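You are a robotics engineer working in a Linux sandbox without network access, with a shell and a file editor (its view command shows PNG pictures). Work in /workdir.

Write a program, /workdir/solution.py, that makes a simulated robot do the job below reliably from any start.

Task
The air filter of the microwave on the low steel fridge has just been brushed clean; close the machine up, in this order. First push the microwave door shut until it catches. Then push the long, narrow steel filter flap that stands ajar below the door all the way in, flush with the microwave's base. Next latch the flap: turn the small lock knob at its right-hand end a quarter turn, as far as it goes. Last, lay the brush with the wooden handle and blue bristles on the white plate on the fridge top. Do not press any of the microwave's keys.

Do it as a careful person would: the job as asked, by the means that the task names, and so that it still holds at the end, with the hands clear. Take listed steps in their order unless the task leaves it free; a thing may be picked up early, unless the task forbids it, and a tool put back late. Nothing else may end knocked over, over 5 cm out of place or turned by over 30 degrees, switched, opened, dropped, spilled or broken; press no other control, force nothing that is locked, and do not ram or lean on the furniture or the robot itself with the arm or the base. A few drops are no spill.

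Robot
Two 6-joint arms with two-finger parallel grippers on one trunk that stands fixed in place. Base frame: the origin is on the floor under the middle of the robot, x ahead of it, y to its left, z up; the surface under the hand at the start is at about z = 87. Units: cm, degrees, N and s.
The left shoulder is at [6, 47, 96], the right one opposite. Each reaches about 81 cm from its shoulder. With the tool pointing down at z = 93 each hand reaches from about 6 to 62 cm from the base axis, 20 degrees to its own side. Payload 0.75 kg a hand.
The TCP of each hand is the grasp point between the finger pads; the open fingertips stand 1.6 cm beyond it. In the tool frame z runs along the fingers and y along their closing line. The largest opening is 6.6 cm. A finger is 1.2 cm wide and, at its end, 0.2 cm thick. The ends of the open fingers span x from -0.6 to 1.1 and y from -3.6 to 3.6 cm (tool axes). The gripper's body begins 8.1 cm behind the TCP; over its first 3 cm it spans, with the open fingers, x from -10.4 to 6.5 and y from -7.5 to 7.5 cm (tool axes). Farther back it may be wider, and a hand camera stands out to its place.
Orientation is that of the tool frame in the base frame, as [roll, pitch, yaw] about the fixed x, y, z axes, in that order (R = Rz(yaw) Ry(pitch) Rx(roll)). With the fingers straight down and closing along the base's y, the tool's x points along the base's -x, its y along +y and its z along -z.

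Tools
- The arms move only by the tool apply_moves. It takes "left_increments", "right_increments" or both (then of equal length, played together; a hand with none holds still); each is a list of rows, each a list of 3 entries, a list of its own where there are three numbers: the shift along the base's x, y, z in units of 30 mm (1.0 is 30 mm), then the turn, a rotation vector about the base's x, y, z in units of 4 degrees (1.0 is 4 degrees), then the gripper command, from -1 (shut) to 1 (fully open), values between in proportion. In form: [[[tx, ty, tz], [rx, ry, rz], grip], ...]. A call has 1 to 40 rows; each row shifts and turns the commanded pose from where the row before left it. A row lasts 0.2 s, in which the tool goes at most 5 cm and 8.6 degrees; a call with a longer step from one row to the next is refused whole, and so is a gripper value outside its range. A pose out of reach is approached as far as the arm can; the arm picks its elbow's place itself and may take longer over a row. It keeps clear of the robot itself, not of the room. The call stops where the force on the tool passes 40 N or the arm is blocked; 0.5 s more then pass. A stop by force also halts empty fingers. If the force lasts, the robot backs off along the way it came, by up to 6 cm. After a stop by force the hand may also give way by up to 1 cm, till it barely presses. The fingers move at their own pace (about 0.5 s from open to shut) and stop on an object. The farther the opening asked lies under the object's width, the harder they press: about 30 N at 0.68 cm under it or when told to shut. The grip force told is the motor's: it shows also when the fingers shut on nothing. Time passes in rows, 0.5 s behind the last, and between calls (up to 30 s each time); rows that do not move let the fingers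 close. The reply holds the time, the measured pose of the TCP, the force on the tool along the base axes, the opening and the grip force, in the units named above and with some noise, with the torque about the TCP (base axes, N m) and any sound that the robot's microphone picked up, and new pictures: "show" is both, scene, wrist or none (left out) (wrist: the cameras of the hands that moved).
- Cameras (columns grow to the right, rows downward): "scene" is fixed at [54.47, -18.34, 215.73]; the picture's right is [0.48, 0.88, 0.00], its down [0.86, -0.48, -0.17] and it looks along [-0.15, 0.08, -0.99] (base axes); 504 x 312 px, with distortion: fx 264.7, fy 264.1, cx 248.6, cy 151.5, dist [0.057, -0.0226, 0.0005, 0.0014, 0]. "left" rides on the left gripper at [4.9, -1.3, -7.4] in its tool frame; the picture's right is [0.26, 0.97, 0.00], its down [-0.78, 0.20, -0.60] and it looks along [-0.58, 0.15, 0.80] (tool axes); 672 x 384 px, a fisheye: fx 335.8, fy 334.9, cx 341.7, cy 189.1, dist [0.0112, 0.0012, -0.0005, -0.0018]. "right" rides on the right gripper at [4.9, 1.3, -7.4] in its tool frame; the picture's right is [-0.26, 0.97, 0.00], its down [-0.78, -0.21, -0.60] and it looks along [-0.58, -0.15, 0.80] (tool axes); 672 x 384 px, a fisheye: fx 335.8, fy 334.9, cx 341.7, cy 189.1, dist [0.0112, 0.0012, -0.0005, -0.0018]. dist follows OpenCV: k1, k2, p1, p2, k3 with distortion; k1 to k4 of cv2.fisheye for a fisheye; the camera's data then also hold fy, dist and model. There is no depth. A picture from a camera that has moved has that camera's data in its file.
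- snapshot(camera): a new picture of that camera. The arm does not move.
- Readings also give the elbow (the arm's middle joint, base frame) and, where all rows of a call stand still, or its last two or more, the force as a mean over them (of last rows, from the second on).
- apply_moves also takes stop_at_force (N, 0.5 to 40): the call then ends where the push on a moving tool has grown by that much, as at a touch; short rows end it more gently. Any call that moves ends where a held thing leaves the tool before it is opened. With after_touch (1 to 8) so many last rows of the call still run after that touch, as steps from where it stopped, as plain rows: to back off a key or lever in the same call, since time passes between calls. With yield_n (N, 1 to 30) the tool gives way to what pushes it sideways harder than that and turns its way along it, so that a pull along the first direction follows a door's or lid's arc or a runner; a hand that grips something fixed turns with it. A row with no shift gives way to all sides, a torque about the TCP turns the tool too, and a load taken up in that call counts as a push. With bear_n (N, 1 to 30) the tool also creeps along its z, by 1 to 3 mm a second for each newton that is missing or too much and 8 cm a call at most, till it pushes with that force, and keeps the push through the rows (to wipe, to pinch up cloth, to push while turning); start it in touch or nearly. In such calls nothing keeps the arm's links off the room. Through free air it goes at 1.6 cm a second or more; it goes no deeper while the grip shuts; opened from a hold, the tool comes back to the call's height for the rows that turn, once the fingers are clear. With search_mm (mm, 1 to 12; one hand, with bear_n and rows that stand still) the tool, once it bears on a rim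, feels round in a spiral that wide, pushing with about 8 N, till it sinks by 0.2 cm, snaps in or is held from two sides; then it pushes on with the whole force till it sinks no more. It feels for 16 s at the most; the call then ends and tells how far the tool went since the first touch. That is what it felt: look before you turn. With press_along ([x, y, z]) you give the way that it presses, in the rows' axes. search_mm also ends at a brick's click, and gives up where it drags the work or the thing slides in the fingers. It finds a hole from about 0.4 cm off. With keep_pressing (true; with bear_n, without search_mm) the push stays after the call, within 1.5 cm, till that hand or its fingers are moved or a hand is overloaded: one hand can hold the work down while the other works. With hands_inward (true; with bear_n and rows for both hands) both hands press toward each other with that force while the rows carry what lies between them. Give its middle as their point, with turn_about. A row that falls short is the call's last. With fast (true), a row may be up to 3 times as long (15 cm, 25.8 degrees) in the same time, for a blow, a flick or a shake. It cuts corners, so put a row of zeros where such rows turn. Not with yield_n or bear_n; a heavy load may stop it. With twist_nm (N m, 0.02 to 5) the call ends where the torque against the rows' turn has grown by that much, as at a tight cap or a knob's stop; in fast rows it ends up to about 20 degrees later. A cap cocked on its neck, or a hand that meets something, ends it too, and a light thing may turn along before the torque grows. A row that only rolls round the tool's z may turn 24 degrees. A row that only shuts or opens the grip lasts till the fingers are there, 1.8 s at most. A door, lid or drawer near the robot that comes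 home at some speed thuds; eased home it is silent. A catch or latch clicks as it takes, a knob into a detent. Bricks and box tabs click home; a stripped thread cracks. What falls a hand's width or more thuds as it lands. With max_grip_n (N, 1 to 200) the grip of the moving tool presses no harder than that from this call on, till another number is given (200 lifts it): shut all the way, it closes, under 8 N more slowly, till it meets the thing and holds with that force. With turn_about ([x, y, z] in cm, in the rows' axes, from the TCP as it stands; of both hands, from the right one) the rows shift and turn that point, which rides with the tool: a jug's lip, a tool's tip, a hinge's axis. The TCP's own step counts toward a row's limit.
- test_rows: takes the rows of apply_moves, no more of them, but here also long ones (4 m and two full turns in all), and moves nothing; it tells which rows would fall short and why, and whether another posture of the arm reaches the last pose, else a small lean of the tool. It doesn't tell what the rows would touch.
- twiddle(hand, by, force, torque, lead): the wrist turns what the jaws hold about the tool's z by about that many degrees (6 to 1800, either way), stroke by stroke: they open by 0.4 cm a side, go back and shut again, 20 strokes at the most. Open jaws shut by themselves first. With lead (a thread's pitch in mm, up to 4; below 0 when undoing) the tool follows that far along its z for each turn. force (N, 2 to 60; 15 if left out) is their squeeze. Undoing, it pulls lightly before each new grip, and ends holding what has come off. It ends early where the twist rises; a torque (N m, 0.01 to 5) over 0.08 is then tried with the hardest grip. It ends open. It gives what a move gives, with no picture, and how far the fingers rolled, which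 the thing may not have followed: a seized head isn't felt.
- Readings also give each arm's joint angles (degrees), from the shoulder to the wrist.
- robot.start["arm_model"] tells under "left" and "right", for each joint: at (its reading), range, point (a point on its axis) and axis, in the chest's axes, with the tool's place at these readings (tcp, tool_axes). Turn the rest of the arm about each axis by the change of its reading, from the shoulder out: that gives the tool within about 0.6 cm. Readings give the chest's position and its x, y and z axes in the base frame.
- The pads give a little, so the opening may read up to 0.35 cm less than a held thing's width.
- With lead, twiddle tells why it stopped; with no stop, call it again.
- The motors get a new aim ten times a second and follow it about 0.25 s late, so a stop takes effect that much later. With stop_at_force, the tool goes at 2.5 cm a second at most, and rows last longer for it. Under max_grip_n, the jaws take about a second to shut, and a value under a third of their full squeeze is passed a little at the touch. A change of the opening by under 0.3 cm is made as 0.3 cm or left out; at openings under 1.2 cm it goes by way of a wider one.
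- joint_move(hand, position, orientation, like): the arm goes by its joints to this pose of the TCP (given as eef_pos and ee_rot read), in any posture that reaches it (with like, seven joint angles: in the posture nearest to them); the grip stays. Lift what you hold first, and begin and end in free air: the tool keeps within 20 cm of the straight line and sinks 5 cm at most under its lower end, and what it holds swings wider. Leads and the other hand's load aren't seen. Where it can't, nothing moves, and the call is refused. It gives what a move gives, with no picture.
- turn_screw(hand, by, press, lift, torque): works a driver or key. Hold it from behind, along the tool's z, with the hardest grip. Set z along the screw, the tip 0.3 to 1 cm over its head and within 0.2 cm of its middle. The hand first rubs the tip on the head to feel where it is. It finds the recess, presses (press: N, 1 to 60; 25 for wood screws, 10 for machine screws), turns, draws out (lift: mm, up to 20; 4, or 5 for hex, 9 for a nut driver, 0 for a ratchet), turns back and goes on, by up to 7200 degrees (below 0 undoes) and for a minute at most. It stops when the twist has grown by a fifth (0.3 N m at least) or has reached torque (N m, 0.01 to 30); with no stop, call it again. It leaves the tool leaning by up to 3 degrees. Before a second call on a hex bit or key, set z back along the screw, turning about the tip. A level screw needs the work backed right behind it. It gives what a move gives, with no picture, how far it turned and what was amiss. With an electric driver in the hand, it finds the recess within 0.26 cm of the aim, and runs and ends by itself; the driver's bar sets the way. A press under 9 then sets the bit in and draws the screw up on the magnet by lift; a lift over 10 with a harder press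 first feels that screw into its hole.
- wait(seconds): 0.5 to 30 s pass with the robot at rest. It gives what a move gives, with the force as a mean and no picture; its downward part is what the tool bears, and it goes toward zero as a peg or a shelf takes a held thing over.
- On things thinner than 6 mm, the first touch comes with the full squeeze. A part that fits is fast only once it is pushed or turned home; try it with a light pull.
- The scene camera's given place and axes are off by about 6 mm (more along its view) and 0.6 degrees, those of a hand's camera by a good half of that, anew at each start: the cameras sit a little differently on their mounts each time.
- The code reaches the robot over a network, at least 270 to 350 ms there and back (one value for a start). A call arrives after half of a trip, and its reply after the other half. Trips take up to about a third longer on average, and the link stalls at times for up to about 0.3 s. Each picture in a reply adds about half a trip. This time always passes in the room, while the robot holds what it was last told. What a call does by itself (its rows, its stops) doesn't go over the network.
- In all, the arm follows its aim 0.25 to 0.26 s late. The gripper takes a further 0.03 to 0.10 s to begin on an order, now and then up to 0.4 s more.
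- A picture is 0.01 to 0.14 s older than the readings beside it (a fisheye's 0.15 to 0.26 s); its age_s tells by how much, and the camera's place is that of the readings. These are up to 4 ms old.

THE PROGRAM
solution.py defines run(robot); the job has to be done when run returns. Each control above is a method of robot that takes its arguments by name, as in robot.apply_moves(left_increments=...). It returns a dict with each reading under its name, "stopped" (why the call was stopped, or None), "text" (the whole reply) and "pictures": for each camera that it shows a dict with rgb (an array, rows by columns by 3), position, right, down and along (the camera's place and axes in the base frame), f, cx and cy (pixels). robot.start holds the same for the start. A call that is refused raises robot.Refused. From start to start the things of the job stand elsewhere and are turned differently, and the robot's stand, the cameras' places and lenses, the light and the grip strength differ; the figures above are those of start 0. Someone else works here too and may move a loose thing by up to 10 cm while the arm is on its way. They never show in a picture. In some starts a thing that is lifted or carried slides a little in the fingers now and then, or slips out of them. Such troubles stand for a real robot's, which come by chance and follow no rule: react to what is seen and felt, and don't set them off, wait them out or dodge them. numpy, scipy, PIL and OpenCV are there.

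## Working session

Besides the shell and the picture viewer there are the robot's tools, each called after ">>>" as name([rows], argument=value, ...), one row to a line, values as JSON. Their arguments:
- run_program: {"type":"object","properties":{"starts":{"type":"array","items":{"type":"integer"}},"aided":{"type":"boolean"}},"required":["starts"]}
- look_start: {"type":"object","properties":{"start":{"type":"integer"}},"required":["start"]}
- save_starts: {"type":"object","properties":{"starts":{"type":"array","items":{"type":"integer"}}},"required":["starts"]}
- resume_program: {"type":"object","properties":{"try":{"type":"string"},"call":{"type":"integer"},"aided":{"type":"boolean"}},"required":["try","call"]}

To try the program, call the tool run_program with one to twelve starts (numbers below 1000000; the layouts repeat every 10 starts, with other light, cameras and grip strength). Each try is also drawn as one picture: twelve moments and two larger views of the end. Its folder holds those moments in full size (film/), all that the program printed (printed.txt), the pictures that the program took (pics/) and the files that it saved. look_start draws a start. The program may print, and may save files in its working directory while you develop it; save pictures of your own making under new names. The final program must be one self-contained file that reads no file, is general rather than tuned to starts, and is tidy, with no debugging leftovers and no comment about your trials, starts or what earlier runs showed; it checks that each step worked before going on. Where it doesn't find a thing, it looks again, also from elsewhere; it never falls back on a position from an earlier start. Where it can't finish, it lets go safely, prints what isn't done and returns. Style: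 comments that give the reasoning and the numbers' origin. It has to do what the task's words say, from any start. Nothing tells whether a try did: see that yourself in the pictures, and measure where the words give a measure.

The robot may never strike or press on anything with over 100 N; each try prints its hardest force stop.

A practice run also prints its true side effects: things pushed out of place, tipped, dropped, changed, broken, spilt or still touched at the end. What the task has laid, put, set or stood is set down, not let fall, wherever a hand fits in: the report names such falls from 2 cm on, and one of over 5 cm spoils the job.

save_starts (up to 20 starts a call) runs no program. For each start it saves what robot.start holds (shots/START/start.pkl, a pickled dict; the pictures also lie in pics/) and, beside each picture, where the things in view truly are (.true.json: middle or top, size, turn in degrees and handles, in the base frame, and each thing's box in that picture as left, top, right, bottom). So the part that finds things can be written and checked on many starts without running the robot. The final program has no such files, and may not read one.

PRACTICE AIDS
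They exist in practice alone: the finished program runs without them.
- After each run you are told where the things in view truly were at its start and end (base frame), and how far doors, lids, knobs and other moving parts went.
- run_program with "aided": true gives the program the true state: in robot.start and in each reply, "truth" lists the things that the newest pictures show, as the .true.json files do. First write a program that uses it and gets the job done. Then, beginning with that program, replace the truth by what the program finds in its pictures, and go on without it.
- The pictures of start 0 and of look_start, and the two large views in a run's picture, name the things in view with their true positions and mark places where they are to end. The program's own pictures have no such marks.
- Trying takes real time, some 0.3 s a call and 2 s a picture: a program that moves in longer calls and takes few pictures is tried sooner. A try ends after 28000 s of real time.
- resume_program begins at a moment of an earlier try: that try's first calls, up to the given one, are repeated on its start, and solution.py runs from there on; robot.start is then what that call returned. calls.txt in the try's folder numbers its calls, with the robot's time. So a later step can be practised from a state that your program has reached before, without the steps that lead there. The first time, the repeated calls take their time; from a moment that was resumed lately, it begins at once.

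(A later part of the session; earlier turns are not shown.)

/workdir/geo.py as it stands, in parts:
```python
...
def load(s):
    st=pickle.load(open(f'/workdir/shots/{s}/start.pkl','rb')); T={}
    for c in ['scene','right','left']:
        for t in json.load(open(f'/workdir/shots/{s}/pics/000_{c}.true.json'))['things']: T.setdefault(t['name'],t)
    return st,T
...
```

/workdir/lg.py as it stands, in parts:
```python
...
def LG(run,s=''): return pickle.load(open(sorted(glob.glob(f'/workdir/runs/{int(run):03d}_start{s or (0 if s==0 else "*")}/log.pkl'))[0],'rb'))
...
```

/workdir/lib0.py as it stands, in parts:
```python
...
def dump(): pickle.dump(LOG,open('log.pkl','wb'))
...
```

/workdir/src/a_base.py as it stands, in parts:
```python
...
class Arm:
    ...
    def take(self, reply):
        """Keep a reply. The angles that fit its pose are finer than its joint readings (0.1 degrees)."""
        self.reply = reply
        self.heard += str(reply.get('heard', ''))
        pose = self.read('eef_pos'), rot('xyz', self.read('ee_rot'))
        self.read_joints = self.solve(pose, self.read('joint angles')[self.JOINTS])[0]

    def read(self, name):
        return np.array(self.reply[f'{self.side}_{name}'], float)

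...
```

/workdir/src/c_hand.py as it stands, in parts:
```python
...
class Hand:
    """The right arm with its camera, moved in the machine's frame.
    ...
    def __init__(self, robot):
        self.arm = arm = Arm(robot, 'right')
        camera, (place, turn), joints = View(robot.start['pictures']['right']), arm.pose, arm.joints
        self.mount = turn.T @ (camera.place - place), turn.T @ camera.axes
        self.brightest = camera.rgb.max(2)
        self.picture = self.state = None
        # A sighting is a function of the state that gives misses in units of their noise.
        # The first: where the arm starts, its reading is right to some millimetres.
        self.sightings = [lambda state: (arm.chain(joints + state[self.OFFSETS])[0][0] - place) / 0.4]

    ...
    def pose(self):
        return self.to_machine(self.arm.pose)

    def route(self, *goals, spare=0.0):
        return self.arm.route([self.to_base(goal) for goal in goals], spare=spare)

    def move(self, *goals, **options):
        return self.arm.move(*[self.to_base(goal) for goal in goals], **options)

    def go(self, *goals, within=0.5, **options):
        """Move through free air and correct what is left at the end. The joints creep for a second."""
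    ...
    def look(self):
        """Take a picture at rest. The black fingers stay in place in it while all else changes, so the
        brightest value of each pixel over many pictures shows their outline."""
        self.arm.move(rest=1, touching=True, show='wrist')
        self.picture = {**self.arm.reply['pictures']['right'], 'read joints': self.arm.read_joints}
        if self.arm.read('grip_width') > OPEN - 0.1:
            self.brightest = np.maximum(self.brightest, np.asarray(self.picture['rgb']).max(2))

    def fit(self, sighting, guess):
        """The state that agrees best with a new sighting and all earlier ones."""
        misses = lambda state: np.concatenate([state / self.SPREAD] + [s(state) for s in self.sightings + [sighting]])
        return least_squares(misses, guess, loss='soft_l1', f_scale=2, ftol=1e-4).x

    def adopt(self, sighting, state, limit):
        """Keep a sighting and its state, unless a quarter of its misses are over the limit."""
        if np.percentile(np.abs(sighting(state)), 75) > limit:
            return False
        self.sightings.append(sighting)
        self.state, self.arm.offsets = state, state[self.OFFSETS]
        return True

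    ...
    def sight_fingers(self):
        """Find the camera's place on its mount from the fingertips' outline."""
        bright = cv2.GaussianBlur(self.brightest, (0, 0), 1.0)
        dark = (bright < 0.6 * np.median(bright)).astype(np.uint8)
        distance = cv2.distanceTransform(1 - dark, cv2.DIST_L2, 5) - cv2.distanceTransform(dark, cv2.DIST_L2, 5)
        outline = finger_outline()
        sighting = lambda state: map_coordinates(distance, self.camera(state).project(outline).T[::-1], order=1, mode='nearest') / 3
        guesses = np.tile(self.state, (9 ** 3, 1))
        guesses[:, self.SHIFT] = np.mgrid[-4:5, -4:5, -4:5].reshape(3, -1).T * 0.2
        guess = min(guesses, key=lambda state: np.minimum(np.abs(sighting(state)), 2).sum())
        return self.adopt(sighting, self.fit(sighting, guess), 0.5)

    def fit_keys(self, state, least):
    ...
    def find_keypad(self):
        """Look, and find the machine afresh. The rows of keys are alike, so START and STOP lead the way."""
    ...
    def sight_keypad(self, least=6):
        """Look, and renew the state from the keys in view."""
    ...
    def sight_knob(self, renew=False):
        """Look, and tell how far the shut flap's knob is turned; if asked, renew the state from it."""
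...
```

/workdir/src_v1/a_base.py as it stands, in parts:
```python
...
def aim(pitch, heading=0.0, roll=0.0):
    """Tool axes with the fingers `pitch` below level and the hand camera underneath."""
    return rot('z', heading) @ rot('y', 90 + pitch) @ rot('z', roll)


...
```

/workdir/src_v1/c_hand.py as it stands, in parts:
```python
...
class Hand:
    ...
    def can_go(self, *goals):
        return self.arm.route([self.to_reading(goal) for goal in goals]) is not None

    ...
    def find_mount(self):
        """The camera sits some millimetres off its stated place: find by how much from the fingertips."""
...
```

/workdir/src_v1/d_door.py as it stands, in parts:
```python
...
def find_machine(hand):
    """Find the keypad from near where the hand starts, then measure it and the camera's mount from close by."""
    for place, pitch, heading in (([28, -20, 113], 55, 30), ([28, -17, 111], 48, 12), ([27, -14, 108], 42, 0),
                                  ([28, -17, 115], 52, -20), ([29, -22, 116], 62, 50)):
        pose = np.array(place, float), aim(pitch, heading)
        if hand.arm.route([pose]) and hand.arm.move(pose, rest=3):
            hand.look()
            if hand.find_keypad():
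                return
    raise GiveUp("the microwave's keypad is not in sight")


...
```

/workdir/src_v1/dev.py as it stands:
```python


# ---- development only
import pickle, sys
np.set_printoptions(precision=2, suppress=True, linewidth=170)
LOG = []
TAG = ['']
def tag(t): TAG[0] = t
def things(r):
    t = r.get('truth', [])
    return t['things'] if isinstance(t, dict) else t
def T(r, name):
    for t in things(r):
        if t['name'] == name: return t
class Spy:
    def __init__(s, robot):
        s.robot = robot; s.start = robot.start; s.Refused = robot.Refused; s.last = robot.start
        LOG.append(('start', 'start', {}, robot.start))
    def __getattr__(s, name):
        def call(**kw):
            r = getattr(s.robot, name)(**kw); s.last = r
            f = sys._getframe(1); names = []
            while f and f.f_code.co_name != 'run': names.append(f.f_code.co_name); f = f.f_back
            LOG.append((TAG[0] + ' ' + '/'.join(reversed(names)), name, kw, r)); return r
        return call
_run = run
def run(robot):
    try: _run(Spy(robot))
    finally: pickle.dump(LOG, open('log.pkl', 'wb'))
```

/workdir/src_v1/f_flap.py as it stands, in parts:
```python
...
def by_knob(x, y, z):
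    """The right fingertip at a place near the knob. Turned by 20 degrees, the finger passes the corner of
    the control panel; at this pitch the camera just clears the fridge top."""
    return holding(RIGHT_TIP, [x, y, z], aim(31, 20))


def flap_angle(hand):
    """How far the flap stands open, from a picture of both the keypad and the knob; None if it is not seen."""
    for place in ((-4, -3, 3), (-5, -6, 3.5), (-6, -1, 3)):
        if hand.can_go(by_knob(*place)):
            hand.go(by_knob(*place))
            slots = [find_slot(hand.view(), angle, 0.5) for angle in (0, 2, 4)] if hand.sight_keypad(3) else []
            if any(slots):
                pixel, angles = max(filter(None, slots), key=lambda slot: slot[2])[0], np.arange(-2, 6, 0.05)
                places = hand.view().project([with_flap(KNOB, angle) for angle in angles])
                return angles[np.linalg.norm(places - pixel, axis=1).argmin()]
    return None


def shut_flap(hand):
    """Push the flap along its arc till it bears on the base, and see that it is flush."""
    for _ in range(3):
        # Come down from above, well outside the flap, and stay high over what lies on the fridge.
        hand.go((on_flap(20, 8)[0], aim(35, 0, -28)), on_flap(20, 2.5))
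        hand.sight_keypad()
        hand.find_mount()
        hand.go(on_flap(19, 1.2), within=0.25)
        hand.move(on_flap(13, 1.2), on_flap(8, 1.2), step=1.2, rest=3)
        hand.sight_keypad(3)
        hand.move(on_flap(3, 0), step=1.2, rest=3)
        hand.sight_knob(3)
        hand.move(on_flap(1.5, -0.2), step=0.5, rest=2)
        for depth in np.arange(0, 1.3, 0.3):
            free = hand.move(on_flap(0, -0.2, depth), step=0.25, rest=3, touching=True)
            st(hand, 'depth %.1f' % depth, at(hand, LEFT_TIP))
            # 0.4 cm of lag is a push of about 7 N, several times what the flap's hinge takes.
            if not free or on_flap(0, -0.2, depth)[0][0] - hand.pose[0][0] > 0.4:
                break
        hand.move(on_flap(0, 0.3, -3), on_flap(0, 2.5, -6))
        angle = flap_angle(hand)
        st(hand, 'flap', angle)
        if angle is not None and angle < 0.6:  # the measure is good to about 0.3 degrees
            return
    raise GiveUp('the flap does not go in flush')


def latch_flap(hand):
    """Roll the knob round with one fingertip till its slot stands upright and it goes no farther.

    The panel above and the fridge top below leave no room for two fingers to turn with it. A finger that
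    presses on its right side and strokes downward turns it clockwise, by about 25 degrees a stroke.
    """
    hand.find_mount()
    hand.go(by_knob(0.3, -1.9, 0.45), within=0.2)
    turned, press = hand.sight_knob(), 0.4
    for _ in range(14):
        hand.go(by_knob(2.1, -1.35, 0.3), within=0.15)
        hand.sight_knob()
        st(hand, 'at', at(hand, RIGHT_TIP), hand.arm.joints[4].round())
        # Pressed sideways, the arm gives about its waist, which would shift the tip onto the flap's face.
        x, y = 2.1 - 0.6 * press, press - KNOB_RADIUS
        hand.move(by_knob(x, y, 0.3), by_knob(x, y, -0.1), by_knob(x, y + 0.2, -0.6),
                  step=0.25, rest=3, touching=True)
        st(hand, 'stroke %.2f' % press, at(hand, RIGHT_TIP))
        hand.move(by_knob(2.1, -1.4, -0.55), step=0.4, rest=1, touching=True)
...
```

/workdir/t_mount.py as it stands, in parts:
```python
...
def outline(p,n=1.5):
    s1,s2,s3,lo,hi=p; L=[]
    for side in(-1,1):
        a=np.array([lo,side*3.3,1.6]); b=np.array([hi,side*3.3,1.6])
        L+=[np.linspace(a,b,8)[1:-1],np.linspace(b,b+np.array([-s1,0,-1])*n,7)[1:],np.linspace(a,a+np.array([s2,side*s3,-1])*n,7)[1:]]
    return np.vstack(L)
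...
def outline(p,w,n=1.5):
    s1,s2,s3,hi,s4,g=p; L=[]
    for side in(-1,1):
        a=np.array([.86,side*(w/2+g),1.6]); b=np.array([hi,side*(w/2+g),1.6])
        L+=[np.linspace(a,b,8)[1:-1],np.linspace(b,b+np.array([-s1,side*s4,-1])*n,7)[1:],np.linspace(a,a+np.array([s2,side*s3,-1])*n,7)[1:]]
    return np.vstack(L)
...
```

```bash
cd /workdir; cat src/g_things.py src/h_brush.py
```

```text
# ---------------------------------------------------------------- seeing the brush and the plate

TABLE = -1.68  # the fridge top, in the machine's frame
BRUSH_END, BRUSH_NECK = 10.3, 4.6  # from its middle toward the bristles
BRUSH_LEVEL = 0.75  # the height of its outline over what it lies on
PLATE_RADIUS, RIM_HEIGHT = 9.9, 2.0


def level_grid(corner, size, z, scale):
    """Points of a level rectangle, `scale` to the cm: columns along x, rows along y."""
    v, u = np.mgrid[:int(size[1] * scale), :int(size[0] * scale)] / scale
    return np.stack([corner[0] + u, corner[1] + v, z + 0 * u], -1)


def fridge_top(z, scale):
    """The fridge top in front of the microwave and to its right, with a margin of some centimetres."""
    return level_grid((-32, -48), (92, 72), z, scale)


def unhidden(view, points):
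    """1 for points that the view shows, 0 for those outside its frame or behind the black arm."""
    value = cv2.GaussianBlur(view.rgb.max(2), (0, 0), 0.7)
    lit = cv2.erode((value > 0.45 * np.percentile(value, 75)).astype(np.uint8), np.ones((3, 3)), borderValue=0)
    return (view.sample(points, lit) > 0.9) * ((points - view.place) @ view.axes[:, 2] > 0).astype(np.float32)


def warmth(view):
    """Red against blue: about 0.33 on the wood, -0.22 on the bristles and 0 on steel and china."""
    red, _, blue = np.moveaxis(cv2.GaussianBlur(view.rgb.astype(np.float32), (0, 0), 0.7) + 1, -1, 0)
    warm = (red - blue) / (red + blue)
    return np.clip(warm - np.median(warm[red > np.median(red)]), -0.25, 0.35)


def brush_drawing(along, across, soft):
    """The brush's warmth, with edges `soft` cm wide: the handle widens from 1.75 to 2.45 cm, the head is 3.6."""
    inside = lambda depth: 0.5 + 0.5 * np.tanh(depth / soft)
    half_width = 0.875 + 0.35 * np.clip(along / BRUSH_NECK, 0, 1) ** 1.5
    handle = inside(half_width - np.hypot(across, np.minimum(along + BRUSH_END - 0.875, 0)))
    head = inside(1.8 - abs(across)) * inside(BRUSH_END - along)
    return 0.33 * handle * inside(BRUSH_NECK - along) - 0.22 * head * inside(along - BRUSH_NECK)


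def find_brush(view):
    """The brush's pose (middle of its outline; axes with x toward the bristles), or None."""
    warm, scale, found = warmth(view), 2, []
    v, u = np.mgrid[-13 * scale:13 * scale + 1, -13 * scale:13 * scale + 1] / scale
    for z in TABLE + BRUSH_LEVEL + np.array([-1.5, 0, 1.5, 3]):
        grid = fridge_top(z, scale)
        known = unhidden(view, grid)
        flat = view.sample(grid, warm) * known
        for yaw in range(0, 360, 6):
            along, across, _ = np.moveaxis(np.stack([u, v, 0 * u], -1) @ rot('z', yaw), -1, 0)
            drawing, window = brush_drawing(along, across, 0.35), (abs(along) < 12.3) & (abs(across) < 3.5)
            match, seen, there = (cv2.matchTemplate(a, b.astype(np.float32), cv2.TM_CCORR)
                                  for a, b in ((flat, drawing), (known, drawing ** 2), (flat ** 2, window)))
            # The sum of squares that the brush explains, less half of what is left unexplained around it.
            # From afar its colours blur to as little as half their strength.
            strength = np.clip(match / (seen + 1e-3), 0.5, 1)
            score, place = peak(1.5 * strength * (2 * match - strength * seen) - 0.5 * there)
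            found.append((score, grid[0, 0] + np.r_[place / scale + 13, 0], yaw))
    score, middle, yaw = max(found, key=lambda f: f[0])
    # Refine in height and slope too: the brush's known size tells its distance.
    across, along = np.mgrid[-3:3:0.1, -12:12:0.2]
    pose = lambda x: (x[:3], rot('z', x[3]) @ rot('y', x[4]))
    points = lambda x: x[:3] + np.stack([along, across, 0 * along], -1) @ pose(x)[1].T
    x = start = np.r_[middle, yaw, 0]
    for soft in (0.4, 0.15):
        known = unhidden(view, points(x)) > 0
        drawing = brush_drawing(along, across, soft)[known]
        seen = lambda x: map_coordinates(warm, view.project(points(x)[known]).T[::-1], order=1, mode='nearest')
        x = least_squares(lambda x: np.r_[seen(x) - drawing, (x - start) * [0, 0, 0.15, 0, 0.05]], x,
                          x_scale=[1, 1, 1, 6, 6], loss='soft_l1', f_scale=0.1, max_nfev=30).x if known.any() else x
    share = (drawing ** 2).sum() / (brush_drawing(along, across, soft) ** 2).sum()
    DBG.append((score, share, np.corrcoef(seen(x), drawing)[0, 1], x))
    return pose(x) if share > 0.3 and np.corrcoef(seen(x), drawing)[0, 1] > 0.8 else None


def find_plate(view):
    """The middle of the plate's rim, or None: a circle of its size that is brighter inside than outside."""
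    scale, found = 4, []
    grey = np.log(cv2.GaussianBlur(view.rgb.astype(np.float32).mean(2), (0, 0), 0.7) + 10)
    reach = int((PLATE_RADIUS + 1) * scale)
    v, u = np.mgrid[-reach:reach + 1, -reach:reach + 1] / scale
    radius = np.hypot(u, v) + 1e-9
    for z in TABLE + RIM_HEIGHT + np.arange(-4, 4.1, 1):
        grid = fridge_top(z, scale)
        known = cv2.erode(unhidden(view, grid), np.ones((3, 3)))
        down, right = np.gradient(cv2.GaussianBlur(view.sample(grid, grey), (0, 0), 1.0))
        weight = known / (np.hypot(down, right) + 0.012)  # faint edges count nearly as much as strong ones
        ring = np.exp(-((radius - PLATE_RADIUS) / 0.3) ** 2)
        score, place = peak(sum(cv2.matchTemplate((slope * weight).astype(np.float32), (-ring * c / radius / ring.sum())
                                                  .astype(np.float32), cv2.TM_CCORR) for slope, c in ((right, u), (down, v))))
        found.append((score, grid[0, 0] + np.r_[(place + reach) / scale, 0]))
    score, middle = max(found, key=lambda f: f[0])
    DBG.append((score, middle))
    return middle if score > 0.25 else None
DBG = []


# ---------------------------------------------------------------- laying the brush on the plate

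LOW_TIP = np.array([0.86, 0, 1.6])  # midway between the fingers' lowest corners, in the tool frame
# The outermost points of the gripper: fingers, rail, camera and the box on its top.
GRIPPER = np.array([(x, side * y, z) for side in (-1, 1) for x, y, z in (
    (0, 3.6, 1.6), (0, 5.5, -3.5), (0, 7.5, -7.5), (0, 7.5, -10.5), (6.5, 3.4, -8.1), (-10.4, 2.1, -8.1), (-10.4, 2.1, -13))])
CARRY = 4.0  # the brush rides this high: 2 cm over the rim, and no long fall if it slips


def microwave_distance(points):
    """The least distance of the points from the microwave, whose door handle stands out by 5 cm."""
    x, y, z = np.transpose(points)
    return min(np.linalg.norm(np.maximum([front - x, side - y, z - 36], 0), axis=0).min() for front, side in ((-0.5, -1.6), (-5.5, 8)))


def way_is_free(hand, goals):
    """Whether the arm can go through the poses with its gripper and forearm clear of the microwave."""
    route = hand.arm.route([hand.to_reading(goal) for goal in goals])
    for joints in route[1:] if route else []:
        pose, points, _ = hand.arm.chain(joints)
        place, turn = hand.to_machine(pose)
        forearm = [hand.to_machine((point, turn))[0] for point in np.linspace(points[2], points[4], 6)]
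        if microwave_distance(place + GRIPPER @ turn.T) < 2 or microwave_distance(forearm) < 7:
            return False
    return route is not None


def heading_of(direction):
    return np.degrees(np.arctan2(direction[1], direction[0]))


def raised(pose, height):
    return pose[0] + [0, 0, height], pose[1]


def backed(pose, distance):
    return pose[0] - distance * pose[1][:, 2], pose[1]


def grasp(brush, way, pitch, short):
    """The fingers astride the handle, down to its underside, `short` cm before its middle. They point along
    it, toward its head if `way` is 1, so that it stays level wherever they turn about the vertical."""
    ahead = way * brush[1][:, 0]
    return holding(LOW_TIP, brush[0] - short * ahead - [0, 0, BRUSH_LEVEL], aim(pitch, heading_of(ahead)))


def on_rim(plate, heading, pitch, short):
    """The same hold with the brush lying across the plate's rim."""
    return holding(LOW_TIP, plate - rot('z', heading) @ [short, 0, 0], aim(pitch, heading))


def outward(hand, place):
    """The heading from the shoulder to a place, in which the arm reaches farthest."""
    return heading_of(place - hand.to_machine((hand.arm.points[1], np.eye(3)))[0])


def plan_grasp(hand, brush, plate):
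    """A hold with which the arm can both take the brush and lay it down: (way, pitch, short)."""
    off = lambda way: abs((heading_of(way * brush[1][:, 0]) - outward(hand, brush[0]) + 180) % 360 - 180)
    for short in (0, 3.5):
        for pitch in (60, 50, 70, 44, 80):  # flatter reaches farther; under 44 the camera would touch the brush
            for way in sorted((1, -1), key=off):
                hold = grasp(brush, way, pitch, short)
                for turn in (0, -20, 20):
                    down = on_rim(plate, outward(hand, plate) + turn, pitch, short)
                    if way_is_free(hand, [backed(hold, 12), hold, raised(hold, CARRY), raised(down, CARRY - RIM_HEIGHT),
                                          raised(down, -RIM_HEIGHT), backed(down, 10)]):
                        return way, pitch, short, turn
    raise GiveUp('the arm cannot take the brush from where it lies to the plate')


def scene_view(hand):
    picture = hand.arm.robot.snapshot(camera='scene')['pictures']['scene']
    camera, back = View(picture), rot('z', -hand.state[3])
    return View(picture, back @ (camera.place - hand.state[:3]), back @ camera.axes)


def survey(hand):
    hand.go((np.array([-18., -11, 26]), aim(88)), opening=6.6, within=2)
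    hand.look()
    return find_brush(hand.view()), find_plate(hand.view())


def lower(hand, pose, heights, lag):
    for height in heights:
        free = hand.move(raised(pose, height), step=0.3, rest=3, touching=True)
        st(hand, 'h %.1f lag %.2f' % (height, hand.pose[0][2] - raised(pose, height)[0][2]), hand.pose[0] - pose[0])
        if not free or hand.pose[0][2] - raised(pose, height)[0][2] > lag:
            return True
    return False


def lay_brush(hand):
    tr = lambda name: (np.array(T(hand.arm.reply, name)['centre']) - O).round(1) if T(hand.arm.reply, name) else None
    brush, plate = survey(hand)
    O = np.array(T(hand.arm.robot.start, 'air filter flap')['pivot']) - [2.6, 51.3, -1.68]
    st(hand, 'survey', brush[0], plate, tr('pastry brush'), tr('side plate'), hand.state)
    way, pitch, short, turn = plan_grasp(hand, brush, plate)
    print(way, pitch, short, turn)
    for distance in (12, 5):
        hand.go(backed(grasp(brush, way, pitch, short), distance))
        hand.look()
        brush = find_brush(hand.view())
        st(hand, 'near', DBG[-1][3], np.round(DBG[-1][:3], 2), tr('pastry brush'))
    hold = grasp(brush, way, pitch, short)
    hand.go(raised(hold, 1.3), within=0.3)
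    lower(hand, hold, np.arange(0.6, -1.3, -0.3), 0.5)
    hand.look()
    hold = raised(hand.pose, 0.05)
    hand.move(hold, touching=True, rest=1)
    hand.move(opening=0, rest=5, touching=True)
    hand.look()
    st(hand, 'shut', hand.pose[0] - hold[0], hand.arm.read('finger_force'))
    hand.move(raised(hold, CARRY), step=1.0, rest=3)
    hand.look()
    st(hand, 'lifted', hand.pose[0] - hold[0], tr('pastry brush'))
    down = on_rim(plate, outward(hand, plate) + turn, pitch, short)
    for back in (14, 7, 0):
        goal = raised(down, CARRY - RIM_HEIGHT)
        hand.go((goal[0] - rot('z', outward(hand, plate) + turn) @ [back, 0, 0], goal[1]), step=2.0)
        hand.look()
        st(hand, 'carry', find_plate(hand.view()), DBG[-1][0].round(2), tr('pastry brush'), tr('side plate'))
        print(find_plate(scene_view(hand)), DBG[-1][0].round(2), find_brush(scene_view(hand)) and DBG[-1][3])
    lower(hand, down, np.arange(1.2, -2.5, -0.4), 0.35)
    hand.look()
    st(hand, 'down', tr('pastry brush'))
    hand.move(raised(hand.pose, 0.0), touching=True, rest=1)
    hand.move(opening=4.5, rest=4, touching=True)
    hand.go(backed(hand.pose, 10), opening=4.5)
    hand.move(opening=6.6, rest=3)
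    hand.look()
    st(hand, 'off', find_brush(hand.view()) and DBG[-1][3], find_plate(hand.view()), tr('pastry brush'), tr('side plate'))
    brush, plate = survey(hand)
    st(hand, 'survey', brush and DBG[-2][3], plate)
```

```bash
cd /workdir; cat lg.py v.py t_things.py t_plan.py t_ekf.py t_b.py; ls runs; cat shots/0/pics/*scene.true.json | head -c 3000
```

```text
import sys,pickle,glob,numpy as np,cv2
sys.path.insert(0,'/workdir/src'); sys.path.insert(0,'/workdir')
from PIL import Image
np.set_printoptions(precision=2,suppress=True,linewidth=190)
def LG(run,s=''): return pickle.load(open(sorted(glob.glob(f'/workdir/runs/{int(run):03d}_start{s or (0 if s==0 else "*")}/log.pkl'))[0],'rb'))
def grid(ims,cols,out='/workdir/pics/a.png'):
    h=max(i.shape[0] for i in ims); w=max(i.shape[1] for i in ims); M=np.zeros((h*((len(ims)+cols-1)//cols),w*cols,3),np.uint8)
    for k,i in enumerate(ims):
        if i.ndim==2: i=np.dstack([i]*3)
        M[(k//cols)*h:(k//cols)*h+i.shape[0],(k%cols)*w:(k%cols)*w+i.shape[1]]=np.clip(i,0,255)
    Image.fromarray(M).save(out)
class Fake:
    def __init__(s,lg): s.start=lg[0][3]
def src(*names):
    return ''.join(open(f'/workdir/src/{n}.py').read() for n in names)
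def hand_at(G,lg,i):
    "Hand as it was at log entry i (needs a dev mark at or before i)"
    h=G['Hand'](Fake(lg)); h.arm.reply=lg[i][3]; h.picture=lg[i][3]['pictures'].get('right')
    d=[e[3]['dev'] for e in lg[:i+1] if 'dev' in e[3]][-1]; h.state=d['state'].copy(); h.mount_shift=d['shift']; h.cov=d['cov']; h.fixed_at=h.arm.pose; return h
def truth(r,name):
    for t in r.get('truth',[]):
        if t['name']==name: return t
# python3 v.py RUN START cols scale crop|- [indices]  : pictures of a run
from lg import *
run,s,cols,sc,crop=sys.argv[1:6]; lg=LG(run,int(s)); idx=[int(i) for i in sys.argv[6:]] or [i for i,e in enumerate(lg) if 'right' in e[3].get('pictures',{})]
ims=[]
for i in idx:
    p=lg[i][3]['pictures']; im=(p.get('right') or list(p.values())[0])['rgb']
    if crop!='-': c=list(map(int,crop.split(','))); im=im[c[1]:c[3],c[0]:c[2]]
    im=cv2.resize(im,None,fx=float(sc),fy=float(sc),interpolation=cv2.INTER_CUBIC); cv2.putText(im,f"{i} {lg[i][3].get('dev',{}).get('tag','')}",(3,16),0,.55,(255,0,0),2); ims.append(im)
print(idx); grid(ims,int(cols))
from geo import load
from lg import *
import time
G={}; exec(src('a_base','b_keys','e_knobeye','c_hand','g_things'),G)
View=G['View']
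for s in range(20):
    st,T=load(s); b=T['pastry brush']; p=T['side plate']; pv=T['air filter flap']['pivot']; O=np.array([pv[0]-2.6,pv[1]-51.3,88.68])
    out=f'{s:2d}'
    for cam in ('scene','right'):
        pic=st['pictures'][cam]; v=View(pic,np.array(pic['position'])-O); t=time.time()
        B=G['find_brush'](v); d=G['DBG'][-1]; t1=time.time()-t; P=G['find_plate'](v); e=G['DBG'][-1]
        out+=f" | {cam} {B is not None} sc {d[0]:.1f} sh {d[1]:.2f} cc {d[2]:.2f} err {(d[3][:3]+O-[*b['centre'][:2],87.75]).round(1)} {(d[3][3]-b['yaw']+180)%360-180:.1f} {d[3][4]:.1f} plate {e[0]:.2f} {(e[1]+O-[*p['centre'][:2],89]).round(1)}"
    print(out,'%.1f %.1f'%(t1,time.time()-t-t1))
from geo import load
from lg import *
import time
G={}; exec(src('a_base','b_keys','e_knobeye','c_hand','d_door','f_flap','g_things','h_brush'),G)
class R: pass
def hand_for(s):
    st,T=load(s); r=R(); r.start=st; h=G['Hand'](r); pv=T['air filter flap']['pivot']; O=np.array([pv[0]-2.6,pv[1]-51.3,88.68]); h.state=np.r_[O,0,0,0,0]
    return h,T,O
def put(h,pose):
    rt=h.arm.route([h.to_reading(pose)]); 
    if rt is None: return False
    q=rt[-1]; p,Rm=h.arm.chain(q)[0]; h.arm.reply=dict(h.arm.reply); h.arm.reply.update({'right_eef_pos':p,'right_ee_rot':G['Rotation'].from_matrix(Rm).as_euler('xyz',degrees=True),'right_joint angles':np.insert(q,2,0)}); return True
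if __name__=='__main__':
  for s in range(10):
    h,T,O=hand_for(s); b=T['pastry brush']; p=T['side plate']
    ok=put(h,(np.array([-18.,-11,26]),G['aim'](88)))
    brush=(np.r_[b['centre'][:2],87.75]-O,G['rot']('z',b['yaw'])); plate=np.r_[p['centre'][:2],89]-O; t=time.time()
    try: print(s,ok,h.arm.joints,brush[0],b['yaw'],plate,G['plan_grasp'](h,brush,plate),round(time.time()-t,1))
    except Exception as e: print(s,ok,e)
from lg import *
import time
G={}; exec(src('a_base','b_keys','e_knobeye','c_hand','d_door','f_flap','g_things'),G)
rot=G['rot']
def replay(run,s,verbose=False):
    lg=LG(run,s); h=G['Hand'](Fake(lg)); pv=truth(lg[0][3],'air filter flap')['pivot']; O=np.array(pv)-[2.6,51.3,-1.68]
    inn=[]; n=0; fing=False
    for i,e in enumerate(lg[1:],1):
        r=e[3]
        if 'right' not in r.get('pictures',{}) or 'right_eef_pos' not in r: continue
        h.arm.move=lambda **k: h.arm.take(r); h.arm.take(r); t=time.time()
        before=h.pose[0] if h.state is not None else 0
        if 'find_machine' in e[0]: ok=h.find_keypad()
        elif 'sight_keypad' in e[0]: 
            ok=h.sight_keypad(3); q=np.abs(h.sightings[-1](h.state)); ok=(ok,round(float(np.percentile(q,75)*np.sqrt(len(q)/2)),2))
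            if i>10 and not fing: fing=h.sight_fingers(); ok=(ok,fing)
        elif 'sight_knob' in e[0] and truth(r,'air filter flap')['now']<.1: 
            ok=h.sight_knob(n<2); n+=1; v=h.view(); sl=G['find_slot'](v); inn.append(sl[0]-v.project(G['KNOB']))
        else: continue
        if verbose and (len(inn)<3 or 'keypad' in e[0]): print('  ',i,e[0][-25:-10],ok,'jump',h.pose[0]-before,round(time.time()-t,1))
    print(s,'O err',h.state[:3]-O,h.state[3:],'knob px',np.mean(inn,0),np.std(inn,0) if inn else '')
    return h,O
def check(h,s,O):
    lg=LG(12,s); rel=None; out=[]
    for i,e in enumerate(lg):
        tg=e[3].get('dev',{}).get('tag','')
        if tg in('shut','carry','down'):
            h.arm.take(e[3]); p,Rm=h.pose; b=truth(e[3],'pastry brush'); c=np.array(b['centre'])-O
            if rel is None: rel=Rm.T@(c-p); out.append((p+Rm@[.86,0,1.6])[2]+1.68)
            else: out.append(c-p-Rm@rel)
    print('    touch z err %.2f'%out[0],*out[1:])
if __name__=='__main__':
  for s in (4,5):
        h,O=replay(11,s,1); check(h,s,O)
  for s in (6,9): replay(11,s)
  replay(9,1,True)
from t_ekf import *
ims=[]
for s,idx in ((5,(7,10,13,22)),(4,(7,9,11,21))):
    h,O=replay(11,s); lg=LG(12,s)
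    for i in idx:
        r=lg[i][3]; h.arm.move=lambda **k: h.arm.take(r); h.look(); b=truth(r,'pastry brush'); c=np.array(b['centre'])-O
        vv,u=np.mgrid[-3*30:3*30,-12*30:12*30]/30
        P=np.stack([u,-vv,0*u],-1)@rot('z',b['yaw']).T+[c[0],c[1],-1.68+.75]
        f=h.view().sample(P).astype(np.uint8).copy(); d=G['brush_drawing'](u,vv,.02); e=cv2.Canny(((d+.3)*400).clip(0,255).astype(np.uint8),50,100); f[e>0]=(255,0,0); ims.append(f)
        B=G['find_brush'](h.view()); x=G['DBG'][-1]; print(s,i,np.round(x[:3],2),(x[3][:3]-[c[0],c[1],-.93])@rot('z',b['yaw']),round(x[3][3]-b['yaw'],1),x[3][4].round(1))
grid(ims,2)
002_start5
003_start1
004_start5
005_start15
006_start15
007_start0
007_start3
007_start6
008_start5
008_start9
009_start1
010_start1
011_start4
011_start5
011_start6
011_start9
012_start2
012_start4
012_start5
{"time_s": 0.0, "things": [{"name": "microwave door", "centre": [37.5, 20.7, 107.2], "handles": [[25.8, 5.3, 105.5]], "moves": "turns", "axis": [0.0, 0.0, -1.0], "pivot": [45.1, 41.1, 87.0], "now": 20.0, "shut_open": [0.0, 105.0], "box": [257, 90, 382, 137]}, {"name": "air filter flap", "centre": [39.8, 15.0, 88.6], "handles": [[32.4, -9.0, 88.6]], "moves": "turns", "axis": [0.0, 0.0, -1.0], "pivot": [46.6, 40.3, 87.0], "now": 15.0, "shut_open": [0.0, 60.0], "box": [240, 129, 321, 151]}, {"name": "filter lock knob", "centre": [32.8, -9.1, 88.7], "handles": [[32.5, -9.0, 88.6]], "moves": "turns", "axis": [-0.97, 0.26, 0.0], "pivot": [33.1, -9.2, 88.6], "now": 90.0, "shut_open": [0.0, 90.0]}, {"name": "pastry brush", "centre": [44.7, -24.8, 87.6], "size": [20.6, 3.6, 1.1], "yaw": 60.0, "tilt": 0, "foot_top_z": [87.0, 88.1], "handles": [[42.7, -28.1, 87.5]], "box": [204, 182, 247, 190]}, {"name": "side plate", "centre": [67.2, -33.7, 88.0], "size":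 [20.0, 19.7, 2.0], "yaw": 167.0, "tilt": 0, "foot_top_z": [87.0, 89.0], "box": [209, 216, 253, 262]}, {"name": "number one key", "centre": [44.0, -7.5, 113.1], "handles": [[43.7, -7.5, 113.1]], "moves": "slides", "axis": [1.0, 0.0, 0.0], "now": -0.0, "shut_open": [0.0, 0.2]}, {"name": "number three key", "centre": [44.0, -7.5, 109.6], "handles": [[43.7, -7.5, 109.6]], "moves": "slides", "axis": [1.0, 0.0, 0.0], "now": -0.0, "shut_open": [0.0, 0.2]}, {"name": "defrost key", "centre": [44.0, -5.2, 113.8], "handles": [[43.7, -5.2, 113.8]], "moves": "slides", "axis": [1.0, 0.0, 0.0], "now": -0.0, "shut_open": [0.0, 0.2]}, {"name": "half power key", "centre": [44.0, -5.2, 111.8], "handles": [[43.7, -5.2, 111.8]], "moves": "slides", "axis": [1.0, 0.0, 0.0], "now": -0.0, "shut_open": [0.0, 0.2]}, {"name": "medium power key", "centre": [44.0, -5.2, 109.7], "handles": [[43.7, -5.2, 109.7]], "moves": "slides", "axis": [1.0, 0.0, 0.0], "now": -0.0, "shut_open": [0.0, 0.2]}, {"name": "ten more seconds key", "centre": [44.0, -8.6, 96.2], "handles": [[43.7, -8.6, 96.2]], "moves": "slides", "axis": [1.0, 0.0, 0.0], "now": -0.0, "shut_open": [0.0, 0.2]}, {"name": "double portion key", "centre": [44.0, -5.2, 96.2], "handles": [[43.7, -5.2, 96.2]], "moves": "slides", "axis": [1.0, 0.0, 0.0], "now": -0.0, "shut_open": [0.0, 0.2]}]}
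```

View /workdir/start0/pics/000_scene.png

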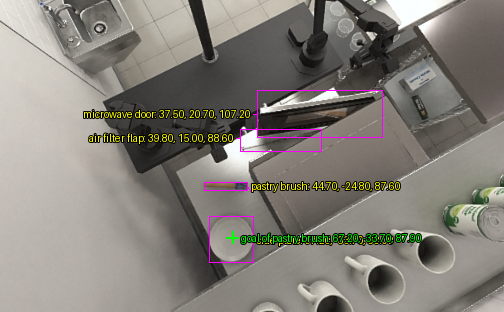

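```bash
cd /workdir/src; python3 - <<'E'
import re
s=open('c_hand.py').read()
s=s.replace("        self.picture = self.state = None\n","        self.picture = self.state = None\n        self.knows_mount = False\n")
s=s.replace('''        """Find the camera's place on its mount from the fingertips' outline."""
''','''        """Find the camera's place on its mount from the fingertips' outline, unless that is done."""
        if self.knows_mount:
            return
''')
s=s.replace("        return self.adopt(sighting, self.fit(sighting, guess), 0.5)\n","        self.knows_mount = self.adopt(sighting, self.fit(sighting, guess), 0.5)\n")
open('c_hand.py','w').write(s)
s=open('d_door.py').read()
s=s.replace('''        if hand.arm.route([pose]) and hand.arm.move(pose, rest=3):
            hand.look()
            if hand.find_keypad():
                return
''','''        if hand.arm.route([pose]) and hand.arm.move(pose, rest=3) and hand.find_keypad():
            hand.go((np.array([-11., -1, 15]), aim(38, 12)))
            if hand.sight_keypad():
                return
''').replace("then measure it and the camera's mount from close by","then measure it from close by")
open('d_door.py','w').write(s)
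s=open('f_flap.py').read()
s=s.replace("hand.can_go(","hand.route(").replace("hand.find_mount()","hand.sight_fingers()").replace("        hand.sight_knob(3)\n","")
s=s.replace("turned, press = hand.sight_knob(), 0.4","turned, press = hand.sight_knob(renew=True), 0.4")
s=s.replace("    for _ in range(14):\n","    for stroke in range(14):\n").replace("        hand.sight_knob()\n        st(hand, 'at'","        if stroke == 0:\n            hand.sight_knob(renew=True)\n            hand.go(by_knob(2.1, -1.35, 0.3), within=0.15)\n        st(hand, 'at'")
open('f_flap.py','w').write(s)
E
cat > resume.py <<'E'


def st(h,t,*more):
    r=h.arm.reply
    line=[len(LOG)-1,t,*more,'F',np.round(r['right_force']).astype(int),r['right_grip_width'],r.get('heard',''),r['stopped'] or '',*[t['now'] for t in things(r) if 'now' in t and t['name'][-4:] in('flap','knob') and SHOW[0]]]
    NOTES.append(' '.join(map(str,line)))
    LOG[-1][3]['dev']=dict(state=h.state.copy(),tag=t)
SHOW=[True]; NOTES=[]
def at(h,p): return h.pose[0]+h.pose[1]@p
def tr(h,name):
    O=np.array(T(h.arm.robot.start,'air filter flap')['pivot'])-[2.6,51.3,-1.68] if T(h.arm.robot.start,'air filter flap') else 0
    t=T(h.arm.reply,name)
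    return ((np.array(t['centre'])-O).round(1),t['yaw'],t['tilt']) if t else None
def resumed(robot,path,i):
    lg=pickle.load(open(f'/workdir/runs/{path}/log.pkl','rb')); now=robot.start; robot.start=lg[0][3]; LOG[0]=lg[0]
    h=Hand(robot); d=[e[3]['dev'] for e in lg[:i+1] if 'dev' in e[3]][-1]
    h.state=s0=d['state']; h.arm.offsets=s0[h.OFFSETS]; h.sightings=[lambda s:(s-s0)/.1]; h.knows_mount=True; h.arm.take(now); return h
E
python3 - <<'E'
s=open('/workdir/src/dev.py').read()
s=s.replace("    finally: pickle.dump(LOG, open('log.pkl', 'wb'))","    finally: pickle.dump(LOG, open('log.pkl', 'wb')); open('notes.txt', 'w').write('\\n'.join(NOTES) + '\\n')")
open('/workdir/src/dev.py','w').write(s)
E
cat f_flap.py | sed -n 25,95p; cd ..; python3 -c "
from geo import load
st,T=load(0); print(st['arm_model']['right']['range'])"; cat runs/012_start5/printed.txt; ls runs/012_start5
```

```text
            hand.go(by_knob(*place))
            slots = [find_slot(hand.view(), angle, 0.5) for angle in (0, 2, 4)] if hand.sight_keypad(3) else []
            if any(slots):
                pixel, angles = max(filter(None, slots), key=lambda slot: slot[2])[0], np.arange(-2, 6, 0.05)
                places = hand.view().project([with_flap(KNOB, angle) for angle in angles])
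                return angles[np.linalg.norm(places - pixel, axis=1).argmin()]
    return None


def shut_flap(hand):
    """Push the flap along its arc till it bears on the base, and see that it is flush."""
    for _ in range(3):
        # Come down from above, well outside the flap, and stay high over what lies on the fridge.
        hand.go((on_flap(20, 8)[0], aim(35, 0, -28)), on_flap(20, 2.5))
        hand.sight_keypad()
        hand.sight_fingers()
        hand.go(on_flap(19, 1.2), within=0.25)
        hand.move(on_flap(13, 1.2), on_flap(8, 1.2), step=1.2, rest=3)
        hand.sight_keypad(3)
        hand.move(on_flap(3, 0), step=1.2, rest=3)
        hand.move(on_flap(1.5, -0.2), step=0.5, rest=2)
        for depth in np.arange(0, 1.3, 0.3):
            free = hand.move(on_flap(0, -0.2, depth), step=0.25, rest=3, touching=True)
            st(hand, 'depth %.1f' % depth, at(hand, LEFT_TIP))
            # 0.4 cm of lag is a push of about 7 N, several times what the flap's hinge takes.
            if not free or on_flap(0, -0.2, depth)[0][0] - hand.pose[0][0] > 0.4:
                break
        hand.move(on_flap(0, 0.3, -3), on_flap(0, 2.5, -6))
        angle = flap_angle(hand)
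        st(hand, 'flap', angle)
        if angle is not None and angle < 0.6:  # the measure is good to about 0.3 degrees
            return
    raise GiveUp('the flap does not go in flush')


def latch_flap(hand):
    """Roll the knob round with one fingertip till its slot stands upright and it goes no farther.

    The panel above and the fridge top below leave no room for two fingers to turn with it. A finger that
    presses on its right side and strokes downward turns it clockwise, by about 25 degrees a stroke.
    """
    hand.sight_fingers()
    hand.go(by_knob(0.3, -1.9, 0.45), within=0.2)
    turned, press = hand.sight_knob(renew=True), 0.4
    for stroke in range(14):
        hand.go(by_knob(2.1, -1.35, 0.3), within=0.15)
        if stroke == 0:
            hand.sight_knob(renew=True)
            hand.go(by_knob(2.1, -1.35, 0.3), within=0.15)
        st(hand, 'at', at(hand, RIGHT_TIP), hand.arm.joints[4].round())
        # Pressed sideways, the arm gives about its waist, which would shift the tip onto the flap's face.
        x, y = 2.1 - 0.6 * press, press - KNOB_RADIUS
        hand.move(by_knob(x, y, 0.3), by_knob(x, y, -0.1), by_knob(x, y + 0.2, -0.6),
                  step=0.25, rest=3, touching=True)
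        st(hand, 'stroke %.2f' % press, at(hand, RIGHT_TIP))
        hand.move(by_knob(2.1, -1.4, -0.55), step=0.4, rest=1, touching=True)
        before, turned = turned, hand.sight_knob()
        st(hand, 'off', turned, at(hand, RIGHT_TIP))
        if turned is None or before is None:
            continue
        if turned > 88 and turned - before < 1:  # the slot's angle is good to half a degree
            break
        if turned - before < 10 and turned < 88:
            press = min(press + 0.15, 0.85)
    hand.move(by_knob(0, -2.2, 0.2), step=1.0)
    angle = flap_angle(hand)
    st(hand, 'end', angle)
    if turned is None or turned < 87:
        raise GiveUp('the knob does not turn all the way')
    if angle is None or angle > 0.6:
        raise GiveUp('the flap is not seen flush after latching')
[[-175.0, 175.0], [-104.0, 70.0], [0.0, 0.0], [2.0, 178.0], [-175.0, 175.0], [-105.0, 126.0], [-175.0, 175.0]]
True True
7 survey [ -0.69 -22.46  -1.58] [ 22.13 -23.66  -0.68] [ -0.3 -22.2  -1.1] [ 22.5 -23.1  -0.7] [53.31 -9.61 88.96  2.63  2.51  2.38 -0.64] F [-13 -12 -14] 6.6  
-1 50 0 0
10 near [ -0.1  -24.08  -1.92 117.06   0.13] [9.11 0.78 0.99] [ -0.3 -22.2  -1.1] F [-16 -14  -2] 6.6  
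13 near [ -0.19 -23.96  -1.5  117.57   0.06] [9.3  0.74 0.98] [ -0.3 -22.2  -1.1] F [ 0 -1 -9] 6.6  
16 h 0.6 lag 0.14 [ 0.11 -0.03  0.74] F [1 0 8] 6.6  
17 h 0.3 lag 0.43 [ 0.12 -0.03  0.73] F [-2 -1 12] 6.6  
18 h 0.0 lag 0.71 [0.12 0.01 0.71] F [ 3  4 15] 6.6  
22 shut [-0.28 -0.12 -0.04] 27.6 F [6 5 0] 1.64  
24 lifted [ 0.06 -0.02  3.57] [ -0.2 -22.2   2.4] F [ 8  5 -6] 1.64  
26 carry None 0.25 [  7.9 -24.7   2.3] [ 22.5 -23.1  -0.7] F [-17  -2   1] 1.64  
[ 24.01 -25.21  -2.68] 0.74 [  9.19 -27.2   -2.35 186.61   0.12]
30 carry None 0.24 [ 14.7 -23.6   1.6] [ 22.5 -23.1  -0.7] F [-21  -6  -2] 1.64  
[ 24.17 -25.2   -2.68] 0.55 [ 16.22 -26.07  -2.42 185.62   0.14]
34 carry None 0.25 [ 21.8 -21.8   1.7] [ 22.5 -23.1  -0.7] F [-35  -9  -3] 1.64  
[ 23.74 -24.95  -1.68] 0.46 [ 23.53 -24.5   -2.38 186.92   0.04]
37 h 1.2 lag -0.35 [0.07 0.05 0.85] F [-28  -6  -4] 1.64  stopped in row 4 (right hand): the force on the tool passed its limit at 40 N (the readings are from after the stop); the commanded pose is now the measured one
38 down [ 21.7 -21.9   0.9] F [-28  -6  -4] 1.64  
Traceback (most recent call last):
  File "solution.py", line 903, in run
    try: _run(Spy(robot))
         ~~~~^^^^^^^^^^^^
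  File "solution.py", line 875, in run
    lay_brush(h)
    ~~~~~~~~~^^^
  File "solution.py", line 852, in lay_brush
    hand.go(backed(hand.pose, 10), opening=4.5)
    ~~~~~~~^^^^^^^^^^^^^^^^^^^^^^^^^^^^^^^^^^^^
  File "solution.py", line 385, in go
    raise GiveUp('the right arm met something on its way')
<run_path>.GiveUp: the right arm met something on its way
calls.txt
film
film.png
log.pkl
pics
printed.txt
solution.py
```

```bash
cd /workdir; python3 v.py 12 5 3 0.75 - ; python3 - <<'E'
from lg import *
lg=LG(12,5)
for i,e in enumerate(lg):
    if e[3].get('pictures'): print(i,e[0][-30:],list(e[3]['pictures']),e[3].get('dev',{}).get('tag',''))
E
```

```text
[0, 2, 5, 7, 10, 13, 19, 22, 24, 26, 30, 34, 38]
0 start ['scene', 'right', 'left'] 
2  find_machine/look/move ['right'] 
5  sight_keypad/look/move ['right'] 
7  lay_brush/survey/look/move ['right'] survey
10  lay_brush/look/move ['right'] near
13  lay_brush/look/move ['right'] near
19  lay_brush/look/move ['right'] 
22  lay_brush/look/move ['right'] shut
24  lay_brush/look/move ['right'] lifted
26  lay_brush/look/move ['right'] carry
27  lay_brush/scene_view ['scene'] 
28  lay_brush/scene_view ['scene'] 
30  lay_brush/look/move ['right'] carry
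31  lay_brush/scene_view ['scene'] 
32  lay_brush/scene_view ['scene'] 
34  lay_brush/look/move ['right'] carry
35  lay_brush/scene_view ['scene'] 
36  lay_brush/scene_view ['scene'] 
38  lay_brush/look/move ['right'] down
```

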